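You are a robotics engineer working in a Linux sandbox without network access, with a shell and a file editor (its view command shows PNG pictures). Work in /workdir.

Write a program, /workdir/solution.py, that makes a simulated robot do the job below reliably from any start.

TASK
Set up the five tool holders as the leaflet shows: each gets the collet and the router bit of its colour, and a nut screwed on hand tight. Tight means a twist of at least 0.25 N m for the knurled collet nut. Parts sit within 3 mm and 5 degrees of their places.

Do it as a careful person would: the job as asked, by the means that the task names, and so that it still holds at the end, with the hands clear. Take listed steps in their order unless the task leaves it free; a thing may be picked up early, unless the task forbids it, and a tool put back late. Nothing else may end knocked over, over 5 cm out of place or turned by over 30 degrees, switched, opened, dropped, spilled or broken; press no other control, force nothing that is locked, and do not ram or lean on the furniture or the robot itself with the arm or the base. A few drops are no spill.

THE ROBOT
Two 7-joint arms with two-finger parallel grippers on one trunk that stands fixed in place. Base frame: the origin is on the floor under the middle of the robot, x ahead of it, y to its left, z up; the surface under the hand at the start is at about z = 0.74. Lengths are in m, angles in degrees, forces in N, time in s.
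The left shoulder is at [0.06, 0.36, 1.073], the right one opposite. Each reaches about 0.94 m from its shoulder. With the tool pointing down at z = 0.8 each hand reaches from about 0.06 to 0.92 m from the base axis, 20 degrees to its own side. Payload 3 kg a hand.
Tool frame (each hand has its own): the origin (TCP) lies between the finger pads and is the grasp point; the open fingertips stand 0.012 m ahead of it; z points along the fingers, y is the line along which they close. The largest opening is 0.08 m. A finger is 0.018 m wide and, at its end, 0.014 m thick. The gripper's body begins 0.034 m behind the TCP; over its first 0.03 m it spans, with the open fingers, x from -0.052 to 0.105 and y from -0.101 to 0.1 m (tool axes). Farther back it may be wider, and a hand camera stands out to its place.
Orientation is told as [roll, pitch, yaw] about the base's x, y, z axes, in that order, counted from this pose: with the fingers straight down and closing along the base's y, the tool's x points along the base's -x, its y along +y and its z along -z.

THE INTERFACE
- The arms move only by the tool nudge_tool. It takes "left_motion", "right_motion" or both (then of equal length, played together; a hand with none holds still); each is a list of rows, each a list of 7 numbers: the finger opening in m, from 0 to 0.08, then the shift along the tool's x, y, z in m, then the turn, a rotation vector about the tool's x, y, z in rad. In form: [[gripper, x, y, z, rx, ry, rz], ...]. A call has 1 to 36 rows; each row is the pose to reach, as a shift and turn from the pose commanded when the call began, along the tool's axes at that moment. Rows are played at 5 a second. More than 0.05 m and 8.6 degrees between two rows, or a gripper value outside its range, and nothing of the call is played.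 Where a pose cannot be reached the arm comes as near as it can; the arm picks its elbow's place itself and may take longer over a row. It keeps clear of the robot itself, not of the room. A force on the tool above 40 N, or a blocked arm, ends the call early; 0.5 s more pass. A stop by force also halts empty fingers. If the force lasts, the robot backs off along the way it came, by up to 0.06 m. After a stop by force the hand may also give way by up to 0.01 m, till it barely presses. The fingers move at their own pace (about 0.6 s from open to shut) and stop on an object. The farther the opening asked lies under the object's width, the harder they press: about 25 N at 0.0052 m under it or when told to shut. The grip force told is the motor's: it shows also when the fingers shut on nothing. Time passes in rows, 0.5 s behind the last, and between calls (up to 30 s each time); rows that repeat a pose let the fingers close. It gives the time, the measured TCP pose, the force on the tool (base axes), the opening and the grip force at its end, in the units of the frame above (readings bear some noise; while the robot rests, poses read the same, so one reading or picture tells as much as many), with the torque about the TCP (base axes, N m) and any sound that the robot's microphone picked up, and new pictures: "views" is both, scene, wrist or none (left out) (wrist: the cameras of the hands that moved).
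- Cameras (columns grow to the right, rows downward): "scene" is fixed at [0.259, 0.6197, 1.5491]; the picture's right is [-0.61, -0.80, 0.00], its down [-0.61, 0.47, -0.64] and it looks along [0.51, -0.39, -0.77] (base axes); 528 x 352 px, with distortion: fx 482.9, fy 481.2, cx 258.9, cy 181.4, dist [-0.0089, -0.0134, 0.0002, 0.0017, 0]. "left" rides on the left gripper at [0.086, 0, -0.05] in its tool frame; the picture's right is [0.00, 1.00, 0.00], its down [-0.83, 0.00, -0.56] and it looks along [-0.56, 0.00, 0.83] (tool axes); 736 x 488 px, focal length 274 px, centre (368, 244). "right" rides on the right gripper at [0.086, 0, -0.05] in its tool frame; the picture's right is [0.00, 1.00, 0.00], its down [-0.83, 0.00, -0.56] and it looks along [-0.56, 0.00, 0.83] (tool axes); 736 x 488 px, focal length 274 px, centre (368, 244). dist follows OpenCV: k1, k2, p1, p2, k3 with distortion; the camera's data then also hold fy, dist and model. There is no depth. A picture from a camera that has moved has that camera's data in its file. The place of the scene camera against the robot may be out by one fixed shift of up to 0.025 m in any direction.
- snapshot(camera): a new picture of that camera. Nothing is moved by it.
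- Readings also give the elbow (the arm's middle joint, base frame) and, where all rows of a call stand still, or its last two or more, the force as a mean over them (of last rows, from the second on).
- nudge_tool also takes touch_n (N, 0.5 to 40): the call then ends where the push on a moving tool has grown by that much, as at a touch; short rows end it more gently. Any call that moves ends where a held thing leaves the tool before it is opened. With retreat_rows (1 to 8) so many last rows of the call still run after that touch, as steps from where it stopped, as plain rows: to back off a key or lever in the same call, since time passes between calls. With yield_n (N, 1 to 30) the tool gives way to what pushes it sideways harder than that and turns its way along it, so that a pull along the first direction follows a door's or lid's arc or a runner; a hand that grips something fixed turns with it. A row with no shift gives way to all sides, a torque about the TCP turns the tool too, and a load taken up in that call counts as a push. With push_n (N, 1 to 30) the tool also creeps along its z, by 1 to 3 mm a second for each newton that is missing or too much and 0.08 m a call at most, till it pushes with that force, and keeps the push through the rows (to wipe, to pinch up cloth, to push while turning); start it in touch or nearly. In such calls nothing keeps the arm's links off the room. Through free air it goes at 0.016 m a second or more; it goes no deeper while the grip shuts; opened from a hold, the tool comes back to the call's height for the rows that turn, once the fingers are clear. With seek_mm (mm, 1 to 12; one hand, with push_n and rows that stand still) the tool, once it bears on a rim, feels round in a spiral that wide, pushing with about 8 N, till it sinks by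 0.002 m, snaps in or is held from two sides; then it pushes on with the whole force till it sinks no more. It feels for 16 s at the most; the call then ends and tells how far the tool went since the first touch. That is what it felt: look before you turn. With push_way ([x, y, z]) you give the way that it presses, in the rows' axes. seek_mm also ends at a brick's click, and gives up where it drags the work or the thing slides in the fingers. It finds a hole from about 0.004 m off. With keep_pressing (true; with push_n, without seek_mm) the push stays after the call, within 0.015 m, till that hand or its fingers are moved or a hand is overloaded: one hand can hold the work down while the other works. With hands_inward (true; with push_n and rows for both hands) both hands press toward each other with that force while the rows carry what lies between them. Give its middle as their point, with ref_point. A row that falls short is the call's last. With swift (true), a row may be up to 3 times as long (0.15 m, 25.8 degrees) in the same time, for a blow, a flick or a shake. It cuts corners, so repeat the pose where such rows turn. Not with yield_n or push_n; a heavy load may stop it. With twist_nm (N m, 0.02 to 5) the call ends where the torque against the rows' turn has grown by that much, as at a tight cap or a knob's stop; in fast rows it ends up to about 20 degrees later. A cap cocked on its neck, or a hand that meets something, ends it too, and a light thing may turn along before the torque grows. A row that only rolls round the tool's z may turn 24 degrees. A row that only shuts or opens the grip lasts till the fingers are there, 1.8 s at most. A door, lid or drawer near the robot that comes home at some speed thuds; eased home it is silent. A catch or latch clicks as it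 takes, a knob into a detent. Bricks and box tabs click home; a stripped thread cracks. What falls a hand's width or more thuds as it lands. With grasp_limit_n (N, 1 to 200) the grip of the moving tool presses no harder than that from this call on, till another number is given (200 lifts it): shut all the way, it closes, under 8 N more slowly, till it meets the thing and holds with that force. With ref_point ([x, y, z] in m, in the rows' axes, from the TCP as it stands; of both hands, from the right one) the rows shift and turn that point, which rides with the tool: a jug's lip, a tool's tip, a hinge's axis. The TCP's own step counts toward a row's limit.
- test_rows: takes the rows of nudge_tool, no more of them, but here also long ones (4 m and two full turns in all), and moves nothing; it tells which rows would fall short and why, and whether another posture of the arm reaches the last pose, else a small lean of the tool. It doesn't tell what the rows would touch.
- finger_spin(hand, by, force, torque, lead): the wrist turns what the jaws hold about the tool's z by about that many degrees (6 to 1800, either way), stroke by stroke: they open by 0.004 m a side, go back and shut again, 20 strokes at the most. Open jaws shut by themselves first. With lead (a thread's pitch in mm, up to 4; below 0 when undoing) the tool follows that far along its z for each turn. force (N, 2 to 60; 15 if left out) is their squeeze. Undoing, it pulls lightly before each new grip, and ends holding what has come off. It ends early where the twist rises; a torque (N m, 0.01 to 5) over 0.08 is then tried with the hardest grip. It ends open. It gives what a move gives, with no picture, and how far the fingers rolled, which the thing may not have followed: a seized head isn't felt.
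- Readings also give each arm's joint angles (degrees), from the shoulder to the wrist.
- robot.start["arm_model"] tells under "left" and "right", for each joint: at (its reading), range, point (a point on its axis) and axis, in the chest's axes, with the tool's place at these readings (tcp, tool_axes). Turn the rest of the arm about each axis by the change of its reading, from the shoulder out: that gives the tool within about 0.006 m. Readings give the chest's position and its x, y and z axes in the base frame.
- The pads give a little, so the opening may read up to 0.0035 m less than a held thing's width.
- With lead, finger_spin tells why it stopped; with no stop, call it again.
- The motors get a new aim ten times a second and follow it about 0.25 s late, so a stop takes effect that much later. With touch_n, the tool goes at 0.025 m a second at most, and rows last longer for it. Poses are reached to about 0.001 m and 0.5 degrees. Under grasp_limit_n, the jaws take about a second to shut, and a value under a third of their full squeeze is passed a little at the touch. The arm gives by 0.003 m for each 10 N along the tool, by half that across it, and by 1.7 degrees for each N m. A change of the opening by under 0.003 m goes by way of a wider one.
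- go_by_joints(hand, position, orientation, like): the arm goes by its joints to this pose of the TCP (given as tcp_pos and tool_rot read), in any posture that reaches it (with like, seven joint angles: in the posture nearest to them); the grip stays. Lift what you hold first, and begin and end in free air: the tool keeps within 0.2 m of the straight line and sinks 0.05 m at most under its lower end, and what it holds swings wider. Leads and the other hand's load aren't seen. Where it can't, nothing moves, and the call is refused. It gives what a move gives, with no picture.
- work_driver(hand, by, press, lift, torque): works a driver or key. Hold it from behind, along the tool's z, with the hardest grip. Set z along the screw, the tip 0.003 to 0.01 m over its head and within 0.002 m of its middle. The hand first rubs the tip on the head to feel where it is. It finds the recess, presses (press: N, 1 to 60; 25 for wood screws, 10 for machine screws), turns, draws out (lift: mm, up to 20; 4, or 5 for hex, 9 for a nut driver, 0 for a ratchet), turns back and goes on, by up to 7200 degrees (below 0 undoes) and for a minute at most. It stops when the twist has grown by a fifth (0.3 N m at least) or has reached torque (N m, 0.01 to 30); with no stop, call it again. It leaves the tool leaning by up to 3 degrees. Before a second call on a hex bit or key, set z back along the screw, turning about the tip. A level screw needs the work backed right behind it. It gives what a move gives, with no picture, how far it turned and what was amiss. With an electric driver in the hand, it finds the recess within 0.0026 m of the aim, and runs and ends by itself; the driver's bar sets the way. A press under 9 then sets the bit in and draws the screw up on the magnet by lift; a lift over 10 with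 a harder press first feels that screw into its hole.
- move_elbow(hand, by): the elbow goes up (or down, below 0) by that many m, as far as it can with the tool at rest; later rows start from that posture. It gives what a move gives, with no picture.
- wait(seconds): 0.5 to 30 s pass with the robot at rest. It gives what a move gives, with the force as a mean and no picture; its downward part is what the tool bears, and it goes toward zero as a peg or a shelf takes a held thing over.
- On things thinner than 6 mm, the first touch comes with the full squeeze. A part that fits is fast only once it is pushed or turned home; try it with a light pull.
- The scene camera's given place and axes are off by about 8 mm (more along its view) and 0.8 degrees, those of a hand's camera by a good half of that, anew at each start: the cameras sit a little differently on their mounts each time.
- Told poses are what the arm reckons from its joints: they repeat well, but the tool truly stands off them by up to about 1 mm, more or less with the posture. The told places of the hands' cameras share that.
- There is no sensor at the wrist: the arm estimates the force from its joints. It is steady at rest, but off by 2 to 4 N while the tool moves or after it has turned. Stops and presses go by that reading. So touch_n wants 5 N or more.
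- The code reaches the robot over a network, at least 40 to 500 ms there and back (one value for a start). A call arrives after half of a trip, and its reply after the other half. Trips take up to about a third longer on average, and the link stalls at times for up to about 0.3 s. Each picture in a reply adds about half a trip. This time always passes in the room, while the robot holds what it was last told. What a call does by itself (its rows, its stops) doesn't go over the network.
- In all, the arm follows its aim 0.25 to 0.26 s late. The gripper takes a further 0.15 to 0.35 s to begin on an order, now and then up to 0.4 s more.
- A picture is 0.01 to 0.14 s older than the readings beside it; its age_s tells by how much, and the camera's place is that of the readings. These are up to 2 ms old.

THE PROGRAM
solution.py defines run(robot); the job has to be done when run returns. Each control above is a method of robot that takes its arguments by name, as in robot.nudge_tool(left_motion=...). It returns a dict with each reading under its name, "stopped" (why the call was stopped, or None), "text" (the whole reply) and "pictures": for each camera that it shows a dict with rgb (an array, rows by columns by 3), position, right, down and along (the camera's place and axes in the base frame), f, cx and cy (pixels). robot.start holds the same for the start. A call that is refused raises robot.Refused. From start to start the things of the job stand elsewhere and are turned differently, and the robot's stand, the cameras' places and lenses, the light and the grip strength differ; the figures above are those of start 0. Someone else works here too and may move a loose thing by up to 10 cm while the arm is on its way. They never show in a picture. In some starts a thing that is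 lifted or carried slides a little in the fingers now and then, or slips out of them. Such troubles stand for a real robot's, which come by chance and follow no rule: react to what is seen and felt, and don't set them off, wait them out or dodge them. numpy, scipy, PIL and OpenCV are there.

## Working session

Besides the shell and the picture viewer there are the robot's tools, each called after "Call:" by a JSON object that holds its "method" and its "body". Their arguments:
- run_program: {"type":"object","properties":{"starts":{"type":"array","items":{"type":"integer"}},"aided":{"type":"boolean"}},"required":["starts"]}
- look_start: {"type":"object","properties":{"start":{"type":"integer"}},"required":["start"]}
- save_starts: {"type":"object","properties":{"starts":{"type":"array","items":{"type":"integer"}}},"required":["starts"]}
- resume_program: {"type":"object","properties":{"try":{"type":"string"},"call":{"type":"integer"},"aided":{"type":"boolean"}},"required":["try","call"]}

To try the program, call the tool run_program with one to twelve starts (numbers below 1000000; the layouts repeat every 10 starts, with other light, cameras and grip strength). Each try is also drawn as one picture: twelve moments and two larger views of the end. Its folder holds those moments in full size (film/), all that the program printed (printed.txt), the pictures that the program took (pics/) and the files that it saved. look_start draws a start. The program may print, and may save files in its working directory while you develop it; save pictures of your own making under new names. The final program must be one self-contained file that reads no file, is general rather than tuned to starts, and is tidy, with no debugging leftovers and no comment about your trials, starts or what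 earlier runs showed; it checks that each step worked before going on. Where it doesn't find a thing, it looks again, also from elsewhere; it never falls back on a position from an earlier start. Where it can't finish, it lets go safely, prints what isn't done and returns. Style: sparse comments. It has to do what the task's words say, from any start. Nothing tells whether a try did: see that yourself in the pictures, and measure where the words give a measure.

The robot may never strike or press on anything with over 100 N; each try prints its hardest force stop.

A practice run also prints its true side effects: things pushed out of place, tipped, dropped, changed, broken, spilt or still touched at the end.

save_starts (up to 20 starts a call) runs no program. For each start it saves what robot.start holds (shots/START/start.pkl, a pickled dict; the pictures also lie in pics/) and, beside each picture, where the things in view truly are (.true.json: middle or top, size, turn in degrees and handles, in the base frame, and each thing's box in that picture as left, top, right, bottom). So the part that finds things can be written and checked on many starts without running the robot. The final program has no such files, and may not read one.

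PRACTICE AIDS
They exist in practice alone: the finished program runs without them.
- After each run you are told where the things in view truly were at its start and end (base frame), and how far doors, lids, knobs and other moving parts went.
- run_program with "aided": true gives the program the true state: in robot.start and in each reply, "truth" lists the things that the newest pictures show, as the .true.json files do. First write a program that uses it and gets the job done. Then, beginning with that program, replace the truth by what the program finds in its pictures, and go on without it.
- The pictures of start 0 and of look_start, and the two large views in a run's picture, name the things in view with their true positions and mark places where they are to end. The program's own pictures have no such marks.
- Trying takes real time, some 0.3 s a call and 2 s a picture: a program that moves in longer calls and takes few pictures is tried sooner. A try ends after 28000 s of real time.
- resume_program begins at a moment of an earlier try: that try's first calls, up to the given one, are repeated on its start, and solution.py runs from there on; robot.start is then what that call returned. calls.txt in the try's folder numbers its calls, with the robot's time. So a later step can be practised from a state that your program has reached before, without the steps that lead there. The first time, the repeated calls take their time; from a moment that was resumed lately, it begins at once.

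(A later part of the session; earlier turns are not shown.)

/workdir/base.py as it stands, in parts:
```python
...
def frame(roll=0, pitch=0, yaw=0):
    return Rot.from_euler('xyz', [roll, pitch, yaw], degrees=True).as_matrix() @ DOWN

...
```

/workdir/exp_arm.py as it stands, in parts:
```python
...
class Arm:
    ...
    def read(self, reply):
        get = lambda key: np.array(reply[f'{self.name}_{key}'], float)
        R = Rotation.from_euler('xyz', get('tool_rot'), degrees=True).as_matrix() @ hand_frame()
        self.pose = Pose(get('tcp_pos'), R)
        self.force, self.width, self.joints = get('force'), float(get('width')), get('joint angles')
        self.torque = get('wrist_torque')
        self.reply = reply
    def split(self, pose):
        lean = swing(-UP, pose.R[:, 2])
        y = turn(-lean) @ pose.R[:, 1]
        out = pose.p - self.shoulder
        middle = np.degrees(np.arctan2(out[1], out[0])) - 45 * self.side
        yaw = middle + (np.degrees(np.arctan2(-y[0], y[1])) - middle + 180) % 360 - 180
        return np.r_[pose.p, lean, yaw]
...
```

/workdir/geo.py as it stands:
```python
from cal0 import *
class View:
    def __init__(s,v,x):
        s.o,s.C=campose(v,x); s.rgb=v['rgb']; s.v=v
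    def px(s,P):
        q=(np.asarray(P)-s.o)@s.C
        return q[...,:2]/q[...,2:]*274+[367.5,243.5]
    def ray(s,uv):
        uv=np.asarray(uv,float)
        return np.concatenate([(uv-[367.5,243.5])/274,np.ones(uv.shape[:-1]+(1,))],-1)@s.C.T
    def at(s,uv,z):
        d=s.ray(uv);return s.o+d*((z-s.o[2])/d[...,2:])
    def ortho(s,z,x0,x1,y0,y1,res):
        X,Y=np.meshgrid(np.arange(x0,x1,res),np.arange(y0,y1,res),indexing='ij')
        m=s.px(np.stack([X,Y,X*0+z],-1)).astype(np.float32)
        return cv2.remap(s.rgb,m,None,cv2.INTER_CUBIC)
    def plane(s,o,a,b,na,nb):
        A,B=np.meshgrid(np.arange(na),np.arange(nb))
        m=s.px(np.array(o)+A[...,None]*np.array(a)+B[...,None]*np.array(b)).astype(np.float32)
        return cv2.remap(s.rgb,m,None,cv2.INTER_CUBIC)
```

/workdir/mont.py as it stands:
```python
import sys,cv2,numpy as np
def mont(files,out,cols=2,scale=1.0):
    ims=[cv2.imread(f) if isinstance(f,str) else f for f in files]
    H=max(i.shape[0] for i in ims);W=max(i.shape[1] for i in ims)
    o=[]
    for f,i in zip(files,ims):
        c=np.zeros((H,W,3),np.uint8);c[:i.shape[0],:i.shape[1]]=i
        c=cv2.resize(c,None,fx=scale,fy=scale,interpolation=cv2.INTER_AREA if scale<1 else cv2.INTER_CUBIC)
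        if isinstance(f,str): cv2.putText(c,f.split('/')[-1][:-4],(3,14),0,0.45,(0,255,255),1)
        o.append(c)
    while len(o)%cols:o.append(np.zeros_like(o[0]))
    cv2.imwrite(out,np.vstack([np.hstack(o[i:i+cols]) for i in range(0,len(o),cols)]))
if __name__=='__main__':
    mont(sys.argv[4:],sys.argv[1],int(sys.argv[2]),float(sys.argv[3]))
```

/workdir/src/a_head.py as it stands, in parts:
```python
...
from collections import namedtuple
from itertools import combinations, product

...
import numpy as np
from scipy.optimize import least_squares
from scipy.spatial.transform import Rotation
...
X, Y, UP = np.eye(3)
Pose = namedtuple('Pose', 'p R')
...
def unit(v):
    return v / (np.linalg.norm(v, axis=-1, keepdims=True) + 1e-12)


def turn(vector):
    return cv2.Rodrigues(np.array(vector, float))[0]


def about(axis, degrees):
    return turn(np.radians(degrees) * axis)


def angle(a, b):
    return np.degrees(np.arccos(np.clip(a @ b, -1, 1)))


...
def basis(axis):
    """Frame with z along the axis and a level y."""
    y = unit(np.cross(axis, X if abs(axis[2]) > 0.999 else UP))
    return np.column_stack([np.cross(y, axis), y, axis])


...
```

View /workdir/v/a.png

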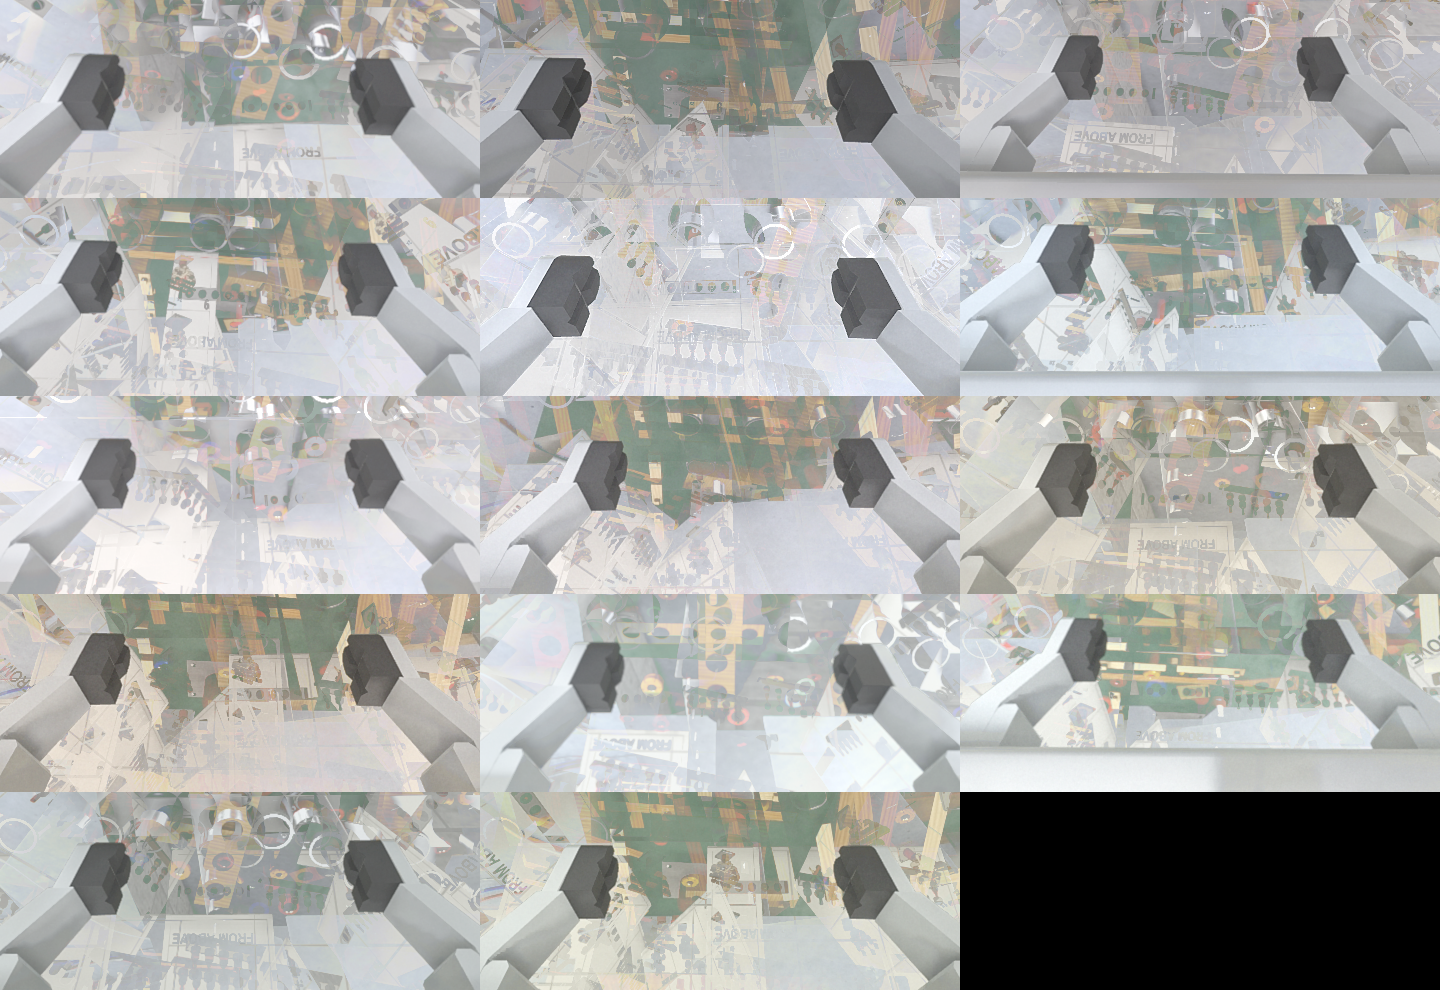

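```bash
cd /workdir; cat > t5.py <<'E'
from cal0 import *
from geo import View
from mont import mont
cal=pickle.load(open('cal016.pkl','rb'))
D=[];ims=[]
for s in (20,21,22,23,25,28,29):
    log=pickle.load(open(f'runs/016_start{s}/log.pkl','rb'))
    for h in ('left','right'):
      for tag in ('s1','s2'):
        V=[v for v in log if v['hand']==h and v['tag']==tag]
        m=np.sort([v['rgb'].max(2) for v in V],0)[-3:].mean(0).astype(np.float32)
        W=View(V[0],cal[s,h,tag]); c=[]
        for sd in (-1,1):
            u,v=W.px(V[0]['p']+V[0]['R']@[0,sd*.044,.002]).astype(int)
            w=m[v-60:v+60,u-55:u+55]
            lev=np.percentile(w[45:75,43:67],90)
            k=cv2.morphologyEx((w<1.35*lev).astype(np.uint8),cv2.MORPH_OPEN,np.ones((5,5)))
            n,lab,st,ce=cv2.connectedComponentsWithStats(k)
            i=1+st[1:,4].argmax(); c.append(ce[i]+[u-55,v-60])
            im=cv2.cvtColor(w.astype(np.uint8),8); cv2.drawContours(im,cv2.findContours((lab==i).astype(np.uint8),0,1)[0],-1,(0,0,255)); ims.append(im)
        D.append((s,h,tag,[{k:v[k] for k in v if k not in('rgb','truth')} for v in V],np.array(c)))
mont(ims,'v/a.png',12,1)
def res(P):
    out=[]
    for s,h,tag,V,c in D:
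        pr=np.mean([View(dict(v,rgb=0),cal[s,h,tag]).px(v['p']+np.array([P*[1,-1,1],P])@v['R'].T) for v in V],0)
        out.append((pr-c).ravel())
    return np.array(out)
P=least_squares(lambda P:res(P).ravel(),[0,.044,0]).x
print(P)
for d,r in zip(D,res(P)): print(d[:3],d[4].ravel().round(1),r.round(1))
print(res(P).std(0))
for x in (0,.002,.004): 
    q=least_squares(lambda P:res(np.r_[x,P]).ravel(),[.044,0]); print(x,q.x,q.fun.std())
E
python3 t5.py
```

```text
[0.003  0.0436 0.0005]
(20, 'left', 's1') [224.  381.1 508.6 385.4] [ 1.7 -1.1  0.3 -1.7]
(20, 'left', 's2') [224.1 381.  508.7 385.1] [ 1.4 -1.4 -0.4 -1.7]
(20, 'right', 's1') [206.6 387.3 508.4 389.7] [-1.2  0.3 -2.2  0.8]
(20, 'right', 's2') [206.9 387.3 508.  389.8] [-2.9  1.6 -0.1  2.2]
(21, 'left', 's1') [249.  356.3 490.  357.8] [ 0.8 -0.9 -0.1 -1.1]
(21, 'left', 's2') [249.4 356.4 489.5 357.8] [-1.5 -0.1  1.3  0. ]
(21, 'right', 's1') [222.8 367.4 494.6 369.8] [-2.2  4.2  2.9  3.8]
(21, 'right', 's2') [222.8 367.3 494.5 369.8] [ 1.  -3.5 -2.4 -3.6]
(22, 'left', 's1') [216.3 386.9 513.2 386.5] [ 4.4 -7.9 -3.4 -6.6]
(22, 'left', 's2') [216.3 386.6 513.  387.2] [ 1.3 -3.4 -2.4 -2.8]
(22, 'right', 's1') [237.6 349.7 497.3 345.7] [ 1.2 -3.2 -1.6  1.4]
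(22, 'right', 's2') [238.1 349.5 496.9 349.8] [-1.2  1.2  2.6  1. ]
(23, 'left', 's1') [239.2 366.  501.3 366.2] [-0.5 -2.5 -2.6 -2.9]
(23, 'left', 's2') [239.2 366.  501.2 366.2] [-0.9 -0.4 -0.9 -0.6]
(23, 'right', 's1') [252.4 368.  511.  365.3] [1.3 0.1 1.6 0.2]
(23, 'right', 's2') [253.  368.1 510.3 365.3] [-0.1 -0.8  0.8 -0.3]
(25, 'left', 's1') [238.2 372.8 511.9 373.2] [0.2 0.2 0.2 0.1]
(25, 'left', 's2') [238.9 372.5 511.3 373.3] [-1.8  3.   1.3  2.5]
(25, 'right', 's1') [231.8 363.3 499.7 364.6] [-1.1  1.  -1.   1. ]
(25, 'right', 's2') [232.4 363.1 499.1 364.3] [-1.3  2.7  1.7  2.7]
(28, 'left', 's1') [248.6 371.7 510.6 373.8] [-0.1 -3.  -3.5 -3.5]
(28, 'left', 's2') [248.4 369.7 510.4 373.7] [ 1.8  1.1 -1.4 -1.6]
(28, 'right', 's1') [254.1 344.3 495.4 345.5] [-1.  -0.4 -0.4 -0.7]
(28, 'right', 's2') [254.  344.3 495.4 345.4] [-2.   2.7  0.6  2.8]
(29, 'left', 's1') [232.6 375.4 500.5 372.7] [-1.2  1.6  0.3  1.6]
(29, 'left', 's2') [233.4 375.3 499.9 372.3] [-1.2  5.2  3.4  5.1]
(29, 'right', 's1') [240.8 378.4 512.7 378.9] [-0.7  2.4  0.2  2.6]
(29, 'right', 's2') [240.9 378.5 512.7 378.9] [0.3 0.4 0.5 0.5]
[1.5436 2.6636 1.8012 2.5113]
0 [0.0451 0.0023] 2.222853136230648
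0.002 [0.0441 0.0011] 2.187959509081793
0.004 [ 0.043  -0.0001] 2.1883775448923086
```

View /workdir/v/a.png

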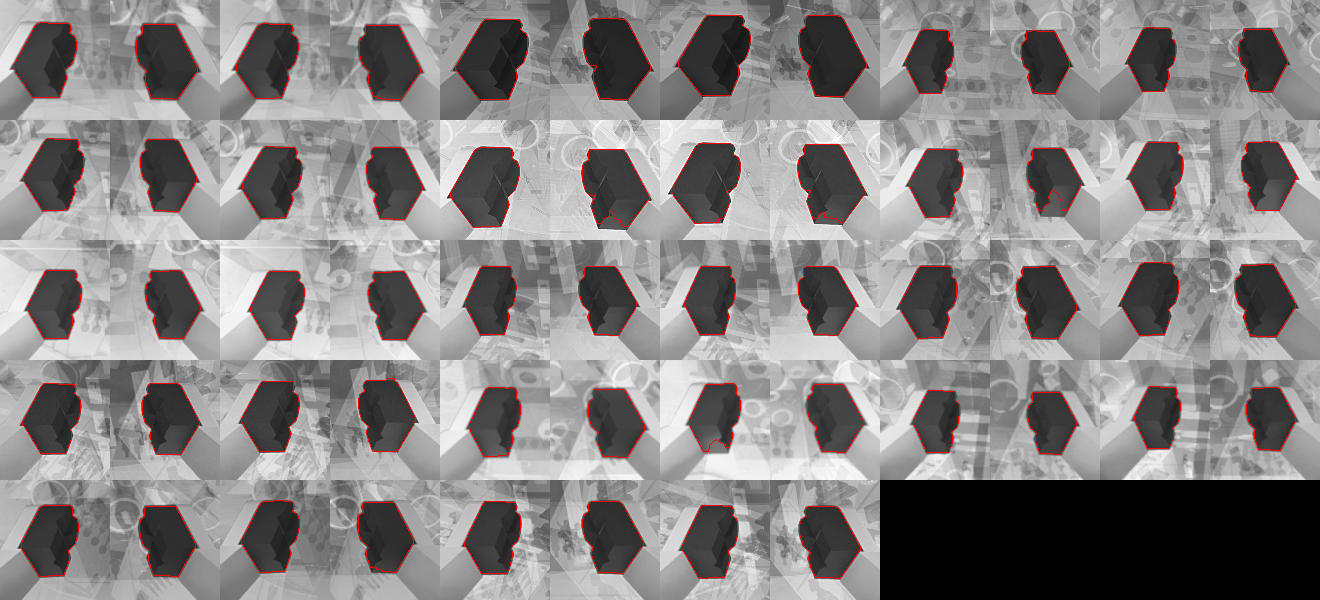

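```bash
cd /workdir; cat > t6.py <<'E'
from cal0 import *
from geo import View
from mont import mont
cal=pickle.load(open('cal016.pkl','rb'))
best={}
for s in (20,21,22,23,25,28,29):
    log=pickle.load(open(f'runs/016_start{s}/log.pkl','rb'))
    for v in log:
        W=View(v,cal[s,v['hand'],'s1'])
        for t in v['truth']:
            if t['tilt']>60 and t['centre'][2]>.7 and t['name']!='leaflet':
                c=np.array(t['centre']);u=W.px(c);d=c-W.o
                if 60<u[0]<680 and 60<u[1]<300 and -d[2]/np.linalg.norm(d)>.9:
                    k=(t['name'],s)
                    if k not in best or np.linalg.norm(d)<best[k][0]:
                        im=W.ortho(c[2],c[0]-.05,c[0]+.05,c[1]-.05,c[1]+.05,.0005)[:200,:200,::-1].copy()
                        cv2.putText(im,f"{s} {t['tilt']} {t['yaw']}",(2,12),0,.4,(255,255,255))
                        best[k]=(np.linalg.norm(d),im)
mont([(255*(best[k][1]/255)**.75).astype(np.uint8) for k in sorted(best)],'v/a.png',7,1)
E
python3 t6.py
```

```text
(no output)
```

View /workdir/v/a.png

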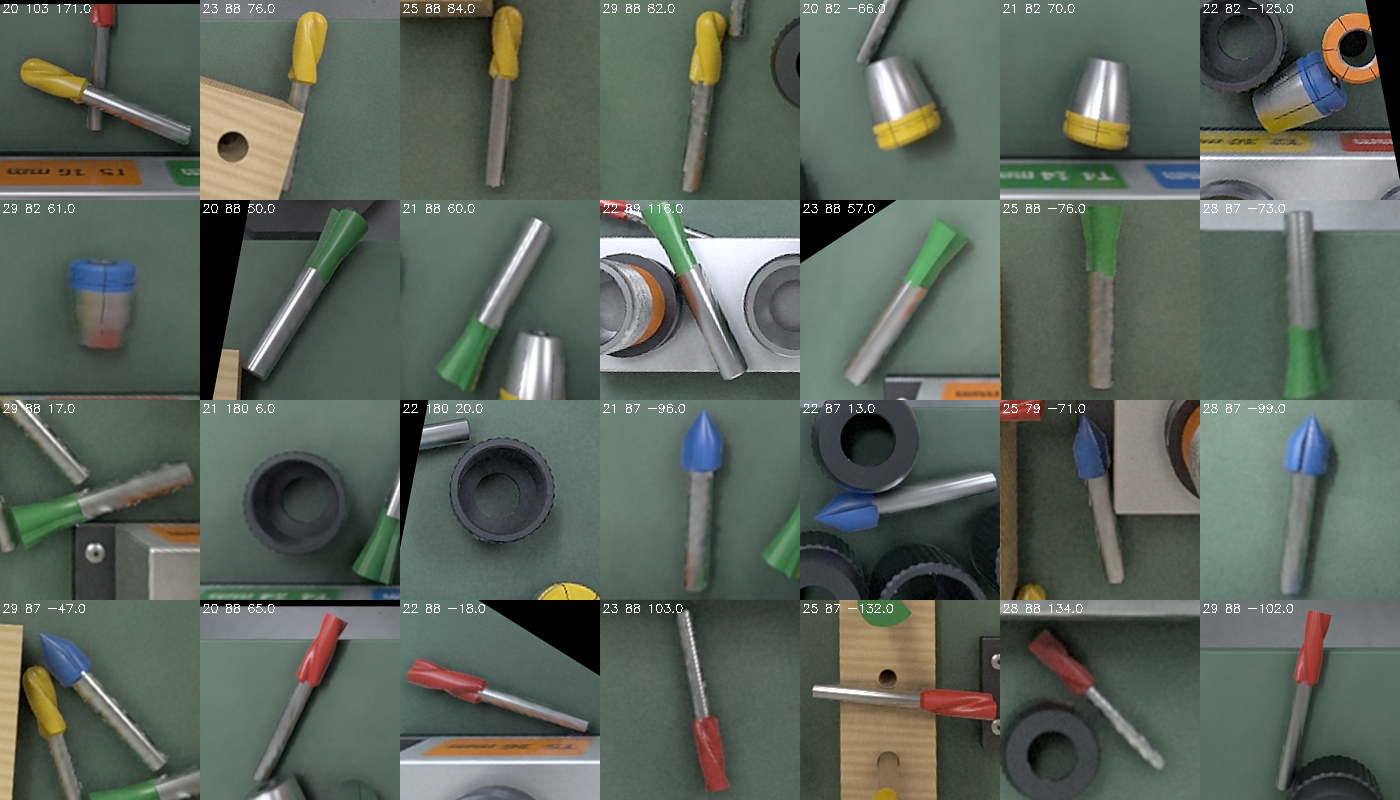

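```bash
cd /workdir; cat > t7.py <<'E'
from cal0 import *
from geo import View
cal=pickle.load(open('cal016.pkl','rb'))
S={}
ang=np.linspace(0,6.28,12,endpoint=False);ring=np.c_[np.cos(ang),np.sin(ang),0*ang]
for s in (20,21,22,23,25,28,29):
    log=pickle.load(open(f'runs/016_start{s}/log.pkl','rb'))
    for v in log:
        if v['tag']!='s1': continue
        W=View(v,cal[s,v['hand'],'s1'])
        f=np.median(v['rgb'][425:440,150:175].reshape(-1,3),0); im=v['rgb']/(f/f.mean())
        o=W.ortho(.74,.52,.92,-.4,.45,.01).reshape(-1,3); g=np.median(o[o.sum(1)>0,1])
        hsv=cv2.cvtColor((im/g).astype(np.float32),cv2.COLOR_RGB2HSV)
        def add(k,P):
            u=W.px(P).round().astype(int); ok=(u[:,0]>5)&(u[:,0]<730)&(u[:,1]>5)&(u[:,1]<310)&(np.linalg.norm(P-W.o,axis=1)<.45)
            S.setdefault(k,[]).extend(hsv[u[ok,1],u[ok,0]])
        for t in v['truth']:
            c=np.array(t['centre']);n=t['name']
            if t['tilt'] and n!='leaflet': continue
            if n=='collet':
                S['tmp']=[];add('tmp',c+ring*.0115+[0,0,.019])
                if S['tmp']:
                    h=(np.median((np.array(S['tmp'])[:,0]+30)%360))-30
                    S.setdefault('collet%d'%[0,25,48,125,218][np.argmin(abs(h-np.array([0,25,48,125,218])))],[]).extend(S['tmp'])
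                d=W.o-c;d[2]=0;d/=np.linalg.norm(d)
            elif 'nut' in n:
                add('nuttop',c+ring*.018+[0,0,.013]); d=W.o-c;d[2]=0;d/=np.linalg.norm(d); add('nutside',c[None]+d*.0245+[0,0,-.002]); add('shadow',c[None]+d*.029+[0,0,-.013])
                if (W.o-c)[2]/np.linalg.norm(W.o-c)>.9: add('hole',c[None]+[0,0,.013])
            elif 'block' in n:
                a=np.radians(t['yaw']);ax=np.array([np.cos(a),np.sin(a),0]);ay=np.array([-np.sin(a),np.cos(a),0])
                add('wood',np.array([c+ax*i*.019+ay*j*.044+[0,0,t['size'][2]/2] for i in(-1,1) for j in (-1.5,-.5,.5,1.5)]))
            elif 'router bit' in n: add(n,c+np.outer([.02,.025,.03,.035],[0,0,1]))
            elif n=='leaflet': S['L']=t; add('paper',c+ring*.03+[-.05,0,-.05])
        add('table',np.c_[np.random.uniform(.52,.56,20),np.random.uniform(-.4,.45,20),[.74]*20])
print(S.pop('L'));S.pop('tmp')
for k in sorted(S):
    a=np.array(S[k]);a[:,0]=(a[:,0]+30)%360-30
    q=np.percentile(a,[3,15,50,85,97],axis=0).T
    print(k.ljust(22),len(a),'H',q[0].round(),'S',q[1].round(2),'V',q[2].round(2))
E
python3 t7.py
```

```text
{'name': 'leaflet', 'centre': [1.032, 0.14, 0.873], 'size': [0.42, 0.193, 0.265], 'yaw': -91.0, 'tilt': 0, 'foot_top_z': [0.74, 1.005]}
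ball nose router bit   152 H [41. 43. 45. 46. 47.] S [0.72 0.82 0.87 0.9  0.93] V [1.01 1.16 1.67 2.08 2.25]
collet0                417 H [-1.  1.  2.  3.  5.] S [0.47 0.59 0.7  0.74 0.77] V [1.2  1.46 1.75 1.92 2.01]
collet125              332 H [118. 123. 125. 127. 128.] S [0.16 0.36 0.46 0.51 0.54] V [0.87 1.08 1.23 1.32 1.82]
collet218              453 H [219. 220. 221. 223. 226.] S [0.14 0.52 0.64 0.68 0.72] V [1.13 1.36 1.69 1.85 1.95]
collet25               366 H [16. 20. 23. 24. 25.] S [0.22 0.57 0.72 0.8  0.84] V [1.22 1.91 2.15 2.41 2.55]
collet48               408 H [41. 43. 45. 46. 47.] S [0.5  0.64 0.76 0.81 0.84] V [1.66 1.91 2.2  2.42 2.52]
dovetail router bit    141 H [103. 110. 120. 125. 128.] S [0.45 0.48 0.52 0.57 0.6 ] V [0.59 0.71 0.89 1.16 1.41]
hole                   58 H [  0.  87. 126. 158. 228.] S [0.   0.18 0.28 0.47 0.77] V [0.01 0.03 0.08 0.2  0.34]
nutside                212 H [102. 130. 151. 168. 186.] S [0.12 0.18 0.29 0.41 0.6 ] V [0.09 0.12 0.19 0.37 0.58]
nuttop                 2295 H [ 42. 190. 228. 251. 293.] S [0.02 0.04 0.07 0.1  0.14] V [0.38 0.47 0.55 0.81 1.24]
paper                  91 H [  5.  17.  26.  34. 212.] S [0.04 0.05 0.07 0.25 0.53] V [0.37 0.91 2.12 2.5  2.76]
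pointed router bit     144 H [217. 218. 219. 220. 221.] S [0.63 0.68 0.71 0.74 0.75] V [0.77 0.96 1.32 1.67 1.8 ]
shadow                 212 H [ 53. 129. 138. 145. 152.] S [0.1  0.16 0.2  0.23 0.26] V [0.43 0.55 0.77 0.91 1.19]
spiral router bit      128 H [3. 3. 5. 7. 9.] S [0.72 0.76 0.79 0.83 0.85] V [0.96 1.09 1.32 1.56 1.74]
straight router bit    141 H [19. 22. 24. 25. 26.] S [0.53 0.74 0.86 0.92 0.95] V [1.03 1.22 1.55 2.27 2.4 ]
table                  634 H [116. 129. 138. 148. 231.] S [0.04 0.14 0.19 0.22 0.25] V [0.76 0.94 1.11 1.29 1.73]
wood                   639 H [ 18.  32.  35.  38. 140.] S [0.19 0.37 0.41 0.46 0.72] V [0.9  1.26 1.8  2.03 2.17]
```

```bash
cd /workdir; cat > src/b_things.py <<'E'

class Box:
    def __init__(self, centre, half, R=np.eye(3)):
        self.centre, self.half, self.R = np.array(centre, float), np.array(half, float), R
        self.size = np.linalg.norm(half)

    def distance(self, points):
        q = abs((points - self.centre) @ self.R) - self.half
        return np.linalg.norm(np.maximum(q, 0), axis=-1) + np.minimum(q.max(-1), 0)

    def surface(self, spacing=1.0):
        counts = (2 * self.half / spacing).astype(int) + 2
        grid = np.array(list(product(*(np.linspace(-1, 1, n) for n in counts))))
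        return self.centre + (grid[abs(grid).max(1) == 1] * self.half) @ self.R.T


def hand_boxes(opening):
    """The fingers, then the body, the camera and the wrist, in the tool frame."""
    y = opening / 2
    spans = [[(-.009, .009), (s * y, s * (y + thick)), z] for s in (1, -1)
             for thick, z in ((.014, (-.004, .012)), (.02, (-.018, -.004)), (.026, (-.034, -.018)))]
    spans += [[(-.018, .018), (-.101, .101), (-.05, -.034)], [(-.026, .026), (-.102, .102), (-.07, -.05)],
              [(-.032, .032), (-.104, .104), (-.105, -.07)], [(-.052, -.028), (-.016, .016), (-.082, -.042)],
              [(.078, .108), (-.016, .016), (-.08, -.046)], [(.03, .09), (-.014, .014), (-.102, -.072)],
              [(-.046, .046), (-.088, .088), (-.15, -.105)], [(-.052, .052), (-.052, .052), (-.27, -.15)]]
    return [Box(np.mean(s, 1), np.ptp(s, axis=1) / 2) for s in spans]


# The parts, as stacks of convex sections: (finish, [(height, radius), ...]) in mm

HUES = {'red': 3, 'yellow': 46, 'blue': 220, 'green': 122, 'orange': 22}
SHANKS = {'red': 4, 'yellow': 5, 'blue': 6, 'green': 7, 'orange': 8}
CUTTERS = {'red': [(10, 6), (45, 6)], 'yellow': [(11, 7), (39, 7), (43, 5), (45, 2)],
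           'blue': [(14, 9.3), (27, 9.3), (45, 1)], 'green': [(11, 6.7), (45, 10)],
           'orange': [(11, 10), (45, 10)]}
CIRCLE = np.array([about(UP, a) @ X for a in range(0, 360, 15)])


def sections_of(kind, colour):
    if kind == 'nut':
        return [('black', [(-13, 24.8), (8, 24.8), (13, 22.5)])]
    if kind == 'collet':
        return [('steel', [(-20, 11), (7, 15)]), (colour, [(7, 15.5), (17, 15.5), (20, 13)])]
    if kind == 'holder':
        return [('black', [(-25, 27), (-11, 27)]), (colour, [(-9, 20), (9, 20)]), ('steel', [(9, 20), (30, 20)])]
    cutter = CUTTERS[colour]
    return [('steel', [(-45, SHANKS[colour]), (cutter[0][0], SHANKS[colour])]), (colour, cutter)]


class Part:
    """A solid of revolution; its axis points to the end that belongs on top."""

    def __init__(self, kind, colour, centre, axis=UP):
        self.kind, self.colour, self.centre, self.axis = kind, colour, np.array(centre, float), axis
        self.sections = [(finish, np.array(rings) / 1000) for finish, rings in sections_of(kind, colour)]
        self.profile = np.vstack([rings for _, rings in self.sections])
        self.bottom, self.top = self.profile[[0, -1], 0]
        self.radius = self.profile[:, 1].max()
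        self.size = np.linalg.norm(self.profile, axis=1).max()
        self.head = dict(self.sections)[colour][[0, -1], 0].mean()
        self.shape = np.vstack([r * CIRCLE + h * UP for h, r in self.profile])
        self.holder = None

    def __str__(self):
        return f'{self.colour} {self.kind}'

    def at(self, height):
        return self.centre + height * self.axis

    def posed(self, centre, axis):
        twin = copy(self)
        twin.centre, twin.axis = centre, axis
        return twin

    def points(self):
        return self.centre + self.shape @ basis(self.axis).T

    def lowest(self):
        return self.points()[:, 2].min()

    def tilt(self):
        return angle(self.axis, UP)

    def distance(self, points):
        d = points - self.centre
        h = d @ self.axis
        side = np.sqrt(np.maximum((d * d).sum(-1) - h * h, 0)) - np.interp(h, *self.profile.T)
        end = np.maximum(h - self.top, self.bottom - h)
        return np.hypot(np.maximum(side, 0), np.maximum(end, 0)) + np.minimum(np.maximum(side, end), 0)


def distance_to(solids, points, far=0.03):
    """Distance of each point to the nearest solid, capped at far."""
    flat = points.reshape(-1, 3)
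    low, high = flat.min(0), flat.max(0)
    nearest = np.full(points.shape[:-1], far)
    for solid in solids:
        if np.linalg.norm(solid.centre - np.clip(solid.centre, low, high)) < solid.size + far:
            nearest = np.minimum(nearest, solid.distance(points))
    return nearest

E
sed -i 's/^from itertools/from copy import copy\nfrom functools import cached_property, lru_cache\nfrom itertools/; s/import least_squares/import least_squares, minimize/' src/a_head.py
cat > src/c_view.py <<'E'

# Pictures

FINISHES = [*HUES, 'black', 'wood', 'paper', 'mat']
PAD_EDGES = [([.009, .0425, .0115], [.009, .0475, .0115]), ([.009, .0485, .009], [.009, .0485, -.003])]


def ramp(value, zero, one):
    return np.clip((value - zero) / (one - zero), 0, 1)


def sample(image, pixels, border=0, mode=cv2.INTER_LINEAR):
    return cv2.remap(image, np.clip(pixels, -9, 9999).astype(np.float32), None, mode, borderValue=border)


def likeness(rgb, finish):
    """How much each pixel looks like a finish, for colours scaled to the mat's brightness."""
    hue, sat, value = cv2.split(cv2.cvtColor(rgb, cv2.COLOR_RGB2HSV))
    green = (rgb[..., 1] - (rgb[..., 0] + rgb[..., 2]) / 2) / (value + 0.05)
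    off = abs((hue - HUES.get(finish, 35) + 180) % 360 - 180)
    if finish == 'green':
        return ramp(off, 40, 25) * ramp(sat, .27, .43) * ramp(value, .25, .45)
    if finish == 'blue':
        return ramp(off, 40, 20) * ramp(sat, .3, .52) * ramp(value, .2, .4)
    if finish == 'red':
        return ramp(abs((hue + 185) % 360 - 180), 21, 16) * ramp(sat, .3, .55) * ramp(value, .2, .4)
    if finish in HUES:
        floor = .38 + .14 * ramp(abs(hue - 35), 9, 5)
        return ramp(off, 14, 9) * ramp(sat, floor, floor + .2) * ramp(value, .25, .5)
    if finish == 'wood':
        return ramp(off, 12, 8) * ramp(sat, .18, .28) * ramp(sat, .72, .6)
    if finish == 'mat':
        return ramp(green, .04, .1) * ramp(sat, .45, .33) * ramp(value, .3, .45)
    grey = ramp(green, .1, .04) * ramp(sat, .38, .24)
    if finish == 'black':
        return np.maximum(ramp(value, .58, .34) * ramp(sat * value, .25, .15), grey * ramp(value, 1.2, .85))
    if finish == 'paper':
        return grey * ramp(value, 1.0, 1.4)
    return grey * ramp(value, .3, .6)


class View:
    """A hand camera's picture with the pose it was taken from."""

    def __init__(self, picture, pose, opening):
        self.picture, self.pose, self.opening = picture, pose, opening
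        self.rgb, self.f = picture['rgb'], picture['f']
        self.middle = np.array([picture['cx'], picture['cy']]) - 0.5
        self.white = np.ones(3)
        self.place(np.zeros(6))

    def place(self, mount):
        axes = np.column_stack([self.picture[k] for k in ('right', 'down', 'along')])
        self.origin = self.picture['position'] + self.pose.R @ mount[:3]
        self.axes = axes @ turn(mount[3:])

    def project(self, points):
        q = (points - self.origin) @ self.axes
        return q[..., :2] / np.maximum(q[..., 2:], 1e-3) * self.f + self.middle

    def project_tool(self, points):
        return self.project(self.pose.p + points @ self.pose.R.T)

    def rays(self, pixels):
        return np.c_[(pixels - self.middle) / self.f, np.ones(len(pixels))] @ self.axes.T

    def unhidden(self, margin=5):
        """Mask of the pixels that the hand itself does not cover."""
        mask = np.ones(self.rgb.shape[:2], np.uint8)
        for box in hand_boxes(self.opening)[:7]:
            corners = np.clip(self.project_tool(box.surface()), -3000, 3000)
            cv2.fillConvexPoly(mask, cv2.convexHull(corners.astype(np.int32)), 0)
        return cv2.erode(mask, np.ones((2 * margin + 1,) * 2))

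    @cached_property
    def mask(self):
        return self.unhidden()

    def sees(self, points):
        return sample(self.mask, self.project(points).reshape(1, -1, 2))[0] > 0

    @cached_property
    def scale(self):
        """Factors that take out the colour cast and bring the mat to a brightness of 1."""
        small = (self.rgb[::6, ::6] / self.white / 85).astype(np.float32)
        mat = small[likeness(small, 'mat') > 0.5, 1]
        return (1 / (self.white * 85 * (np.median(mat) if len(mat) > 200 else 1))).astype(np.float32)

    def colours(self, pixels):
        return sample(self.rgb, pixels) * self.scale

    @cached_property
    def labels(self):
        """Per pixel: 0 if hidden, 1 if nothing known, else 2 + the index of its finish."""
        rgb = cv2.GaussianBlur(self.rgb * self.scale, (0, 0), 0.6)
        labels = np.ones_like(self.mask)
        for i, finish in reversed(list(enumerate(FINISHES))):
            labels[likeness(rgb, finish) > 0.5] = 2 + i
        return labels * self.mask


def matched_features(views):
    sift = cv2.SIFT_create(2500, contrastThreshold=0.012, enable_precise_upscale=True)
    found = []
    for view in views:
        keys, codes = sift.detectAndCompute(cv2.cvtColor(view.rgb, cv2.COLOR_RGB2GRAY), view.unhidden(35))
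        if len(keys) > 10:
            found.append((view, np.array([k.pt for k in keys]), np.sqrt(codes / (codes.sum(1)[:, None] + 1))))
    for (a, at_a, codes_a), (b, at_b, codes_b) in combinations(found, 2):
        pairs = [(m.queryIdx, m.trainIdx) for m, n in cv2.BFMatcher().knnMatch(codes_a, codes_b, k=2)
                 if m.distance < 0.75 * n.distance]
        if len(pairs) >= 8:
            i, j = np.transpose(pairs)
            close = abs(epipolar_error(a, b, at_a[i], at_b[j])) < 15
            yield a, b, at_a[i][close], at_b[j][close]


def epipolar_error(a, b, pixels_a, pixels_b):
    rays_a, rays_b, baseline = a.rays(pixels_a), b.rays(pixels_b), b.origin - a.origin
    plane_a, plane_b = np.cross(baseline, rays_b), np.cross(baseline, rays_a)
    slope = np.c_[plane_a @ a.axes[:, :2], plane_b @ b.axes[:, :2]]
    return a.f * (rays_a * plane_a).sum(1) / np.linalg.norm(slope, axis=1)


def pad_marks(views):
    """Edges of the black finger pads, as (point on the tool, normal in the picture, offset along it)."""
    brightest = np.log(np.sort([v.rgb.max(2) for v in views], 0)[-4:].mean(0) + 5).astype(np.float32)
    steps = np.arange(-14, 14, 0.1)
    for side, (a, b) in product((1, -1), PAD_EDGES):
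        edge = np.linspace(a, b, 15) * [1, side, 1]
        line = views[0].project_tool(edge)
        normal = unit((line[-1] - line[0])[::-1] * [1, -1])
        normal *= -np.sign(normal[1])
        profile = sample(brightest, line[:, None] + steps[:, None] * normal).mean(0)
        rise = np.gradient(cv2.GaussianBlur(profile[None], (0, 0), 8)[0])
        yield edge[7], normal, line[7] @ normal + steps[rise.argmax()]


def calibrate(views):
    """The camera's true seat on the hand, from matches between views and from the pads; and its white."""
    pairs, marks = list(matched_features(views)), []
    spread = np.repeat([0.004, 0.008], 3)

    def errors(mount):
        for view in views:
            view.place(mount)
        pads = [np.mean([v.project_tool(p) for v in views], 0) @ n - offset for p, n, offset in marks]
        return np.concatenate([*(epipolar_error(*p) for p in pairs), np.repeat(pads, 12), 0.3 * mount / spread])

    mount = np.zeros(6)
    for stage in range(2):
        for width in (4, 1.5, 0.5):
            mount = least_squares(errors, mount, loss='cauchy', f_scale=width, x_scale=spread).x
        agreeing = (abs(errors(mount)) < 1).sum()
        marks = list(pad_marks(views))
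    finger = np.array(list(product([.0105], [-.058, -.055, .055, .058], [-.022, -.018, -.014])))
    white = np.mean([sample(v.rgb, v.project_tool(finger)[None])[0] for v in views], (0, 1))
    return mount, white / white.mean(), agreeing

E
cat > dev.py <<'E'
import glob,pickle,time,sys
for f in sorted(glob.glob('/workdir/src/[a-d]_*.py')): exec(compile(open(f).read(),f,'exec'))
from mont import mont
np.set_printoptions(precision=4, suppress=True, linewidth=160)
def load(path):
    out=[]
    for v in pickle.load(open(path,'rb')):
        w=View(v,Pose(v['p'],v['R']),v['w']); w.hand,w.tag,w.truth=v['hand'],v['tag'],v['truth']; out.append(w)
    return out
def loadcal(s):
    V=load(f'runs/016_start{s}/log.pkl'); C=pickle.load(open('cal.pkl','rb'))
    for v in V: v.place(C[s,v.hand,'s1'][0]); v.white=C[s,v.hand,'s1'][1]
    return V
STARTS=(20,21,22,23,25,28,29)
E
cat > t8.py <<'E'
from dev import *
old=pickle.load(open('cal016.pkl','rb'))
E=[]
for s in STARTS:
    A=load(f'runs/016_start{s}/log.pkl')
    for h in ('left','right'):
        V=[v for v in A if v.hand==h and v.tag=='s1']
        m=(old[s,h,'s1']+old[s,h,'s2'])/2
        for v in V: v.place(m)
        e=[np.mean([v.project_tool(p) for v in V],0)@n-o for p,n,o in pad_marks(V)]; E.append(e); print(s,h,np.round(e,1))
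print(np.median(E,0),np.std(E,0))
for p,n,o in pad_marks(V): print(n,[(V[0].project_tool(p+d*.001)-V[0].project_tool(p))@n for d in np.eye(3)])
ims=[]
for v in (V[0],[v for v in A if v.tag=='held' and v.hand==h][0]):
    v.place(m); im=v.rgb[...,::-1].copy(); im[v.mask==0,2]=200
    for p in v.project_tool(np.array(list(product([.0105], [-.058, -.055, .055, .058], [-.022, -.018, -.014])))): cv2.circle(im,p.astype(int),1,(255,0,0))
    for p in v.project_tool(np.array(PAD_EDGES).reshape(-1,3)): cv2.circle(im,p.astype(int),1,(0,255,0))
    ims.append(im[260:])
mont(ims,'v/a.png',1,1.5)
E
python3 t8.py
```

```text
20 left [ 7.4 -0.6  6.8 -2.3]
20 right [ 4.5 -3.1  4.9 -1.3]
21 left [ 4.8 -1.5  4.4 -1.3]
21 right [ 5.1 -1.2  4.5 -1.9]
22 left [11.  -2.1  9.8 -2.6]
22 right [ 4.7 -2.2  4.8 -1.7]
23 left [ 6.8 -2.   6.2 -0.5]
23 right [ 5.  -0.9  5.4 -2.5]
25 left [ 4.3 -1.5  3.8 -2. ]
25 right [ 3.6 -2.7  3.4 -1.9]
28 left [ 7.3 -3.   7.  -0.9]
28 right [ 3.7 -1.6  3.5 -0.4]
29 left [ 2.2 -1.8  1.8 -2.4]
29 right [ 4.  -2.4  4.3 -1.3]
[ 4.7714 -1.8511  4.6534 -1.8004] [2.1139 0.7171 1.8809 0.6757]
[ 0.003 -1.   ] [np.float64(1.837849282414057), np.float64(-1.0176050683087449e-14), np.float64(2.471569295362917)]
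[ 0.8843 -0.467 ] [np.float64(1.8088579434495604), np.float64(2.7682015962017203), np.float64(-2.2312883605059116e-14)]
[ 0.003 -1.   ] [np.float64(1.849969964681428), np.float64(-3.5166878094250694e-14), np.float64(2.487629101918376)]
[-0.9048 -0.4259] [np.float64(1.6262741860478886), np.float64(-2.8829066510106123), np.float64(7.003973908569859e-16)]
```

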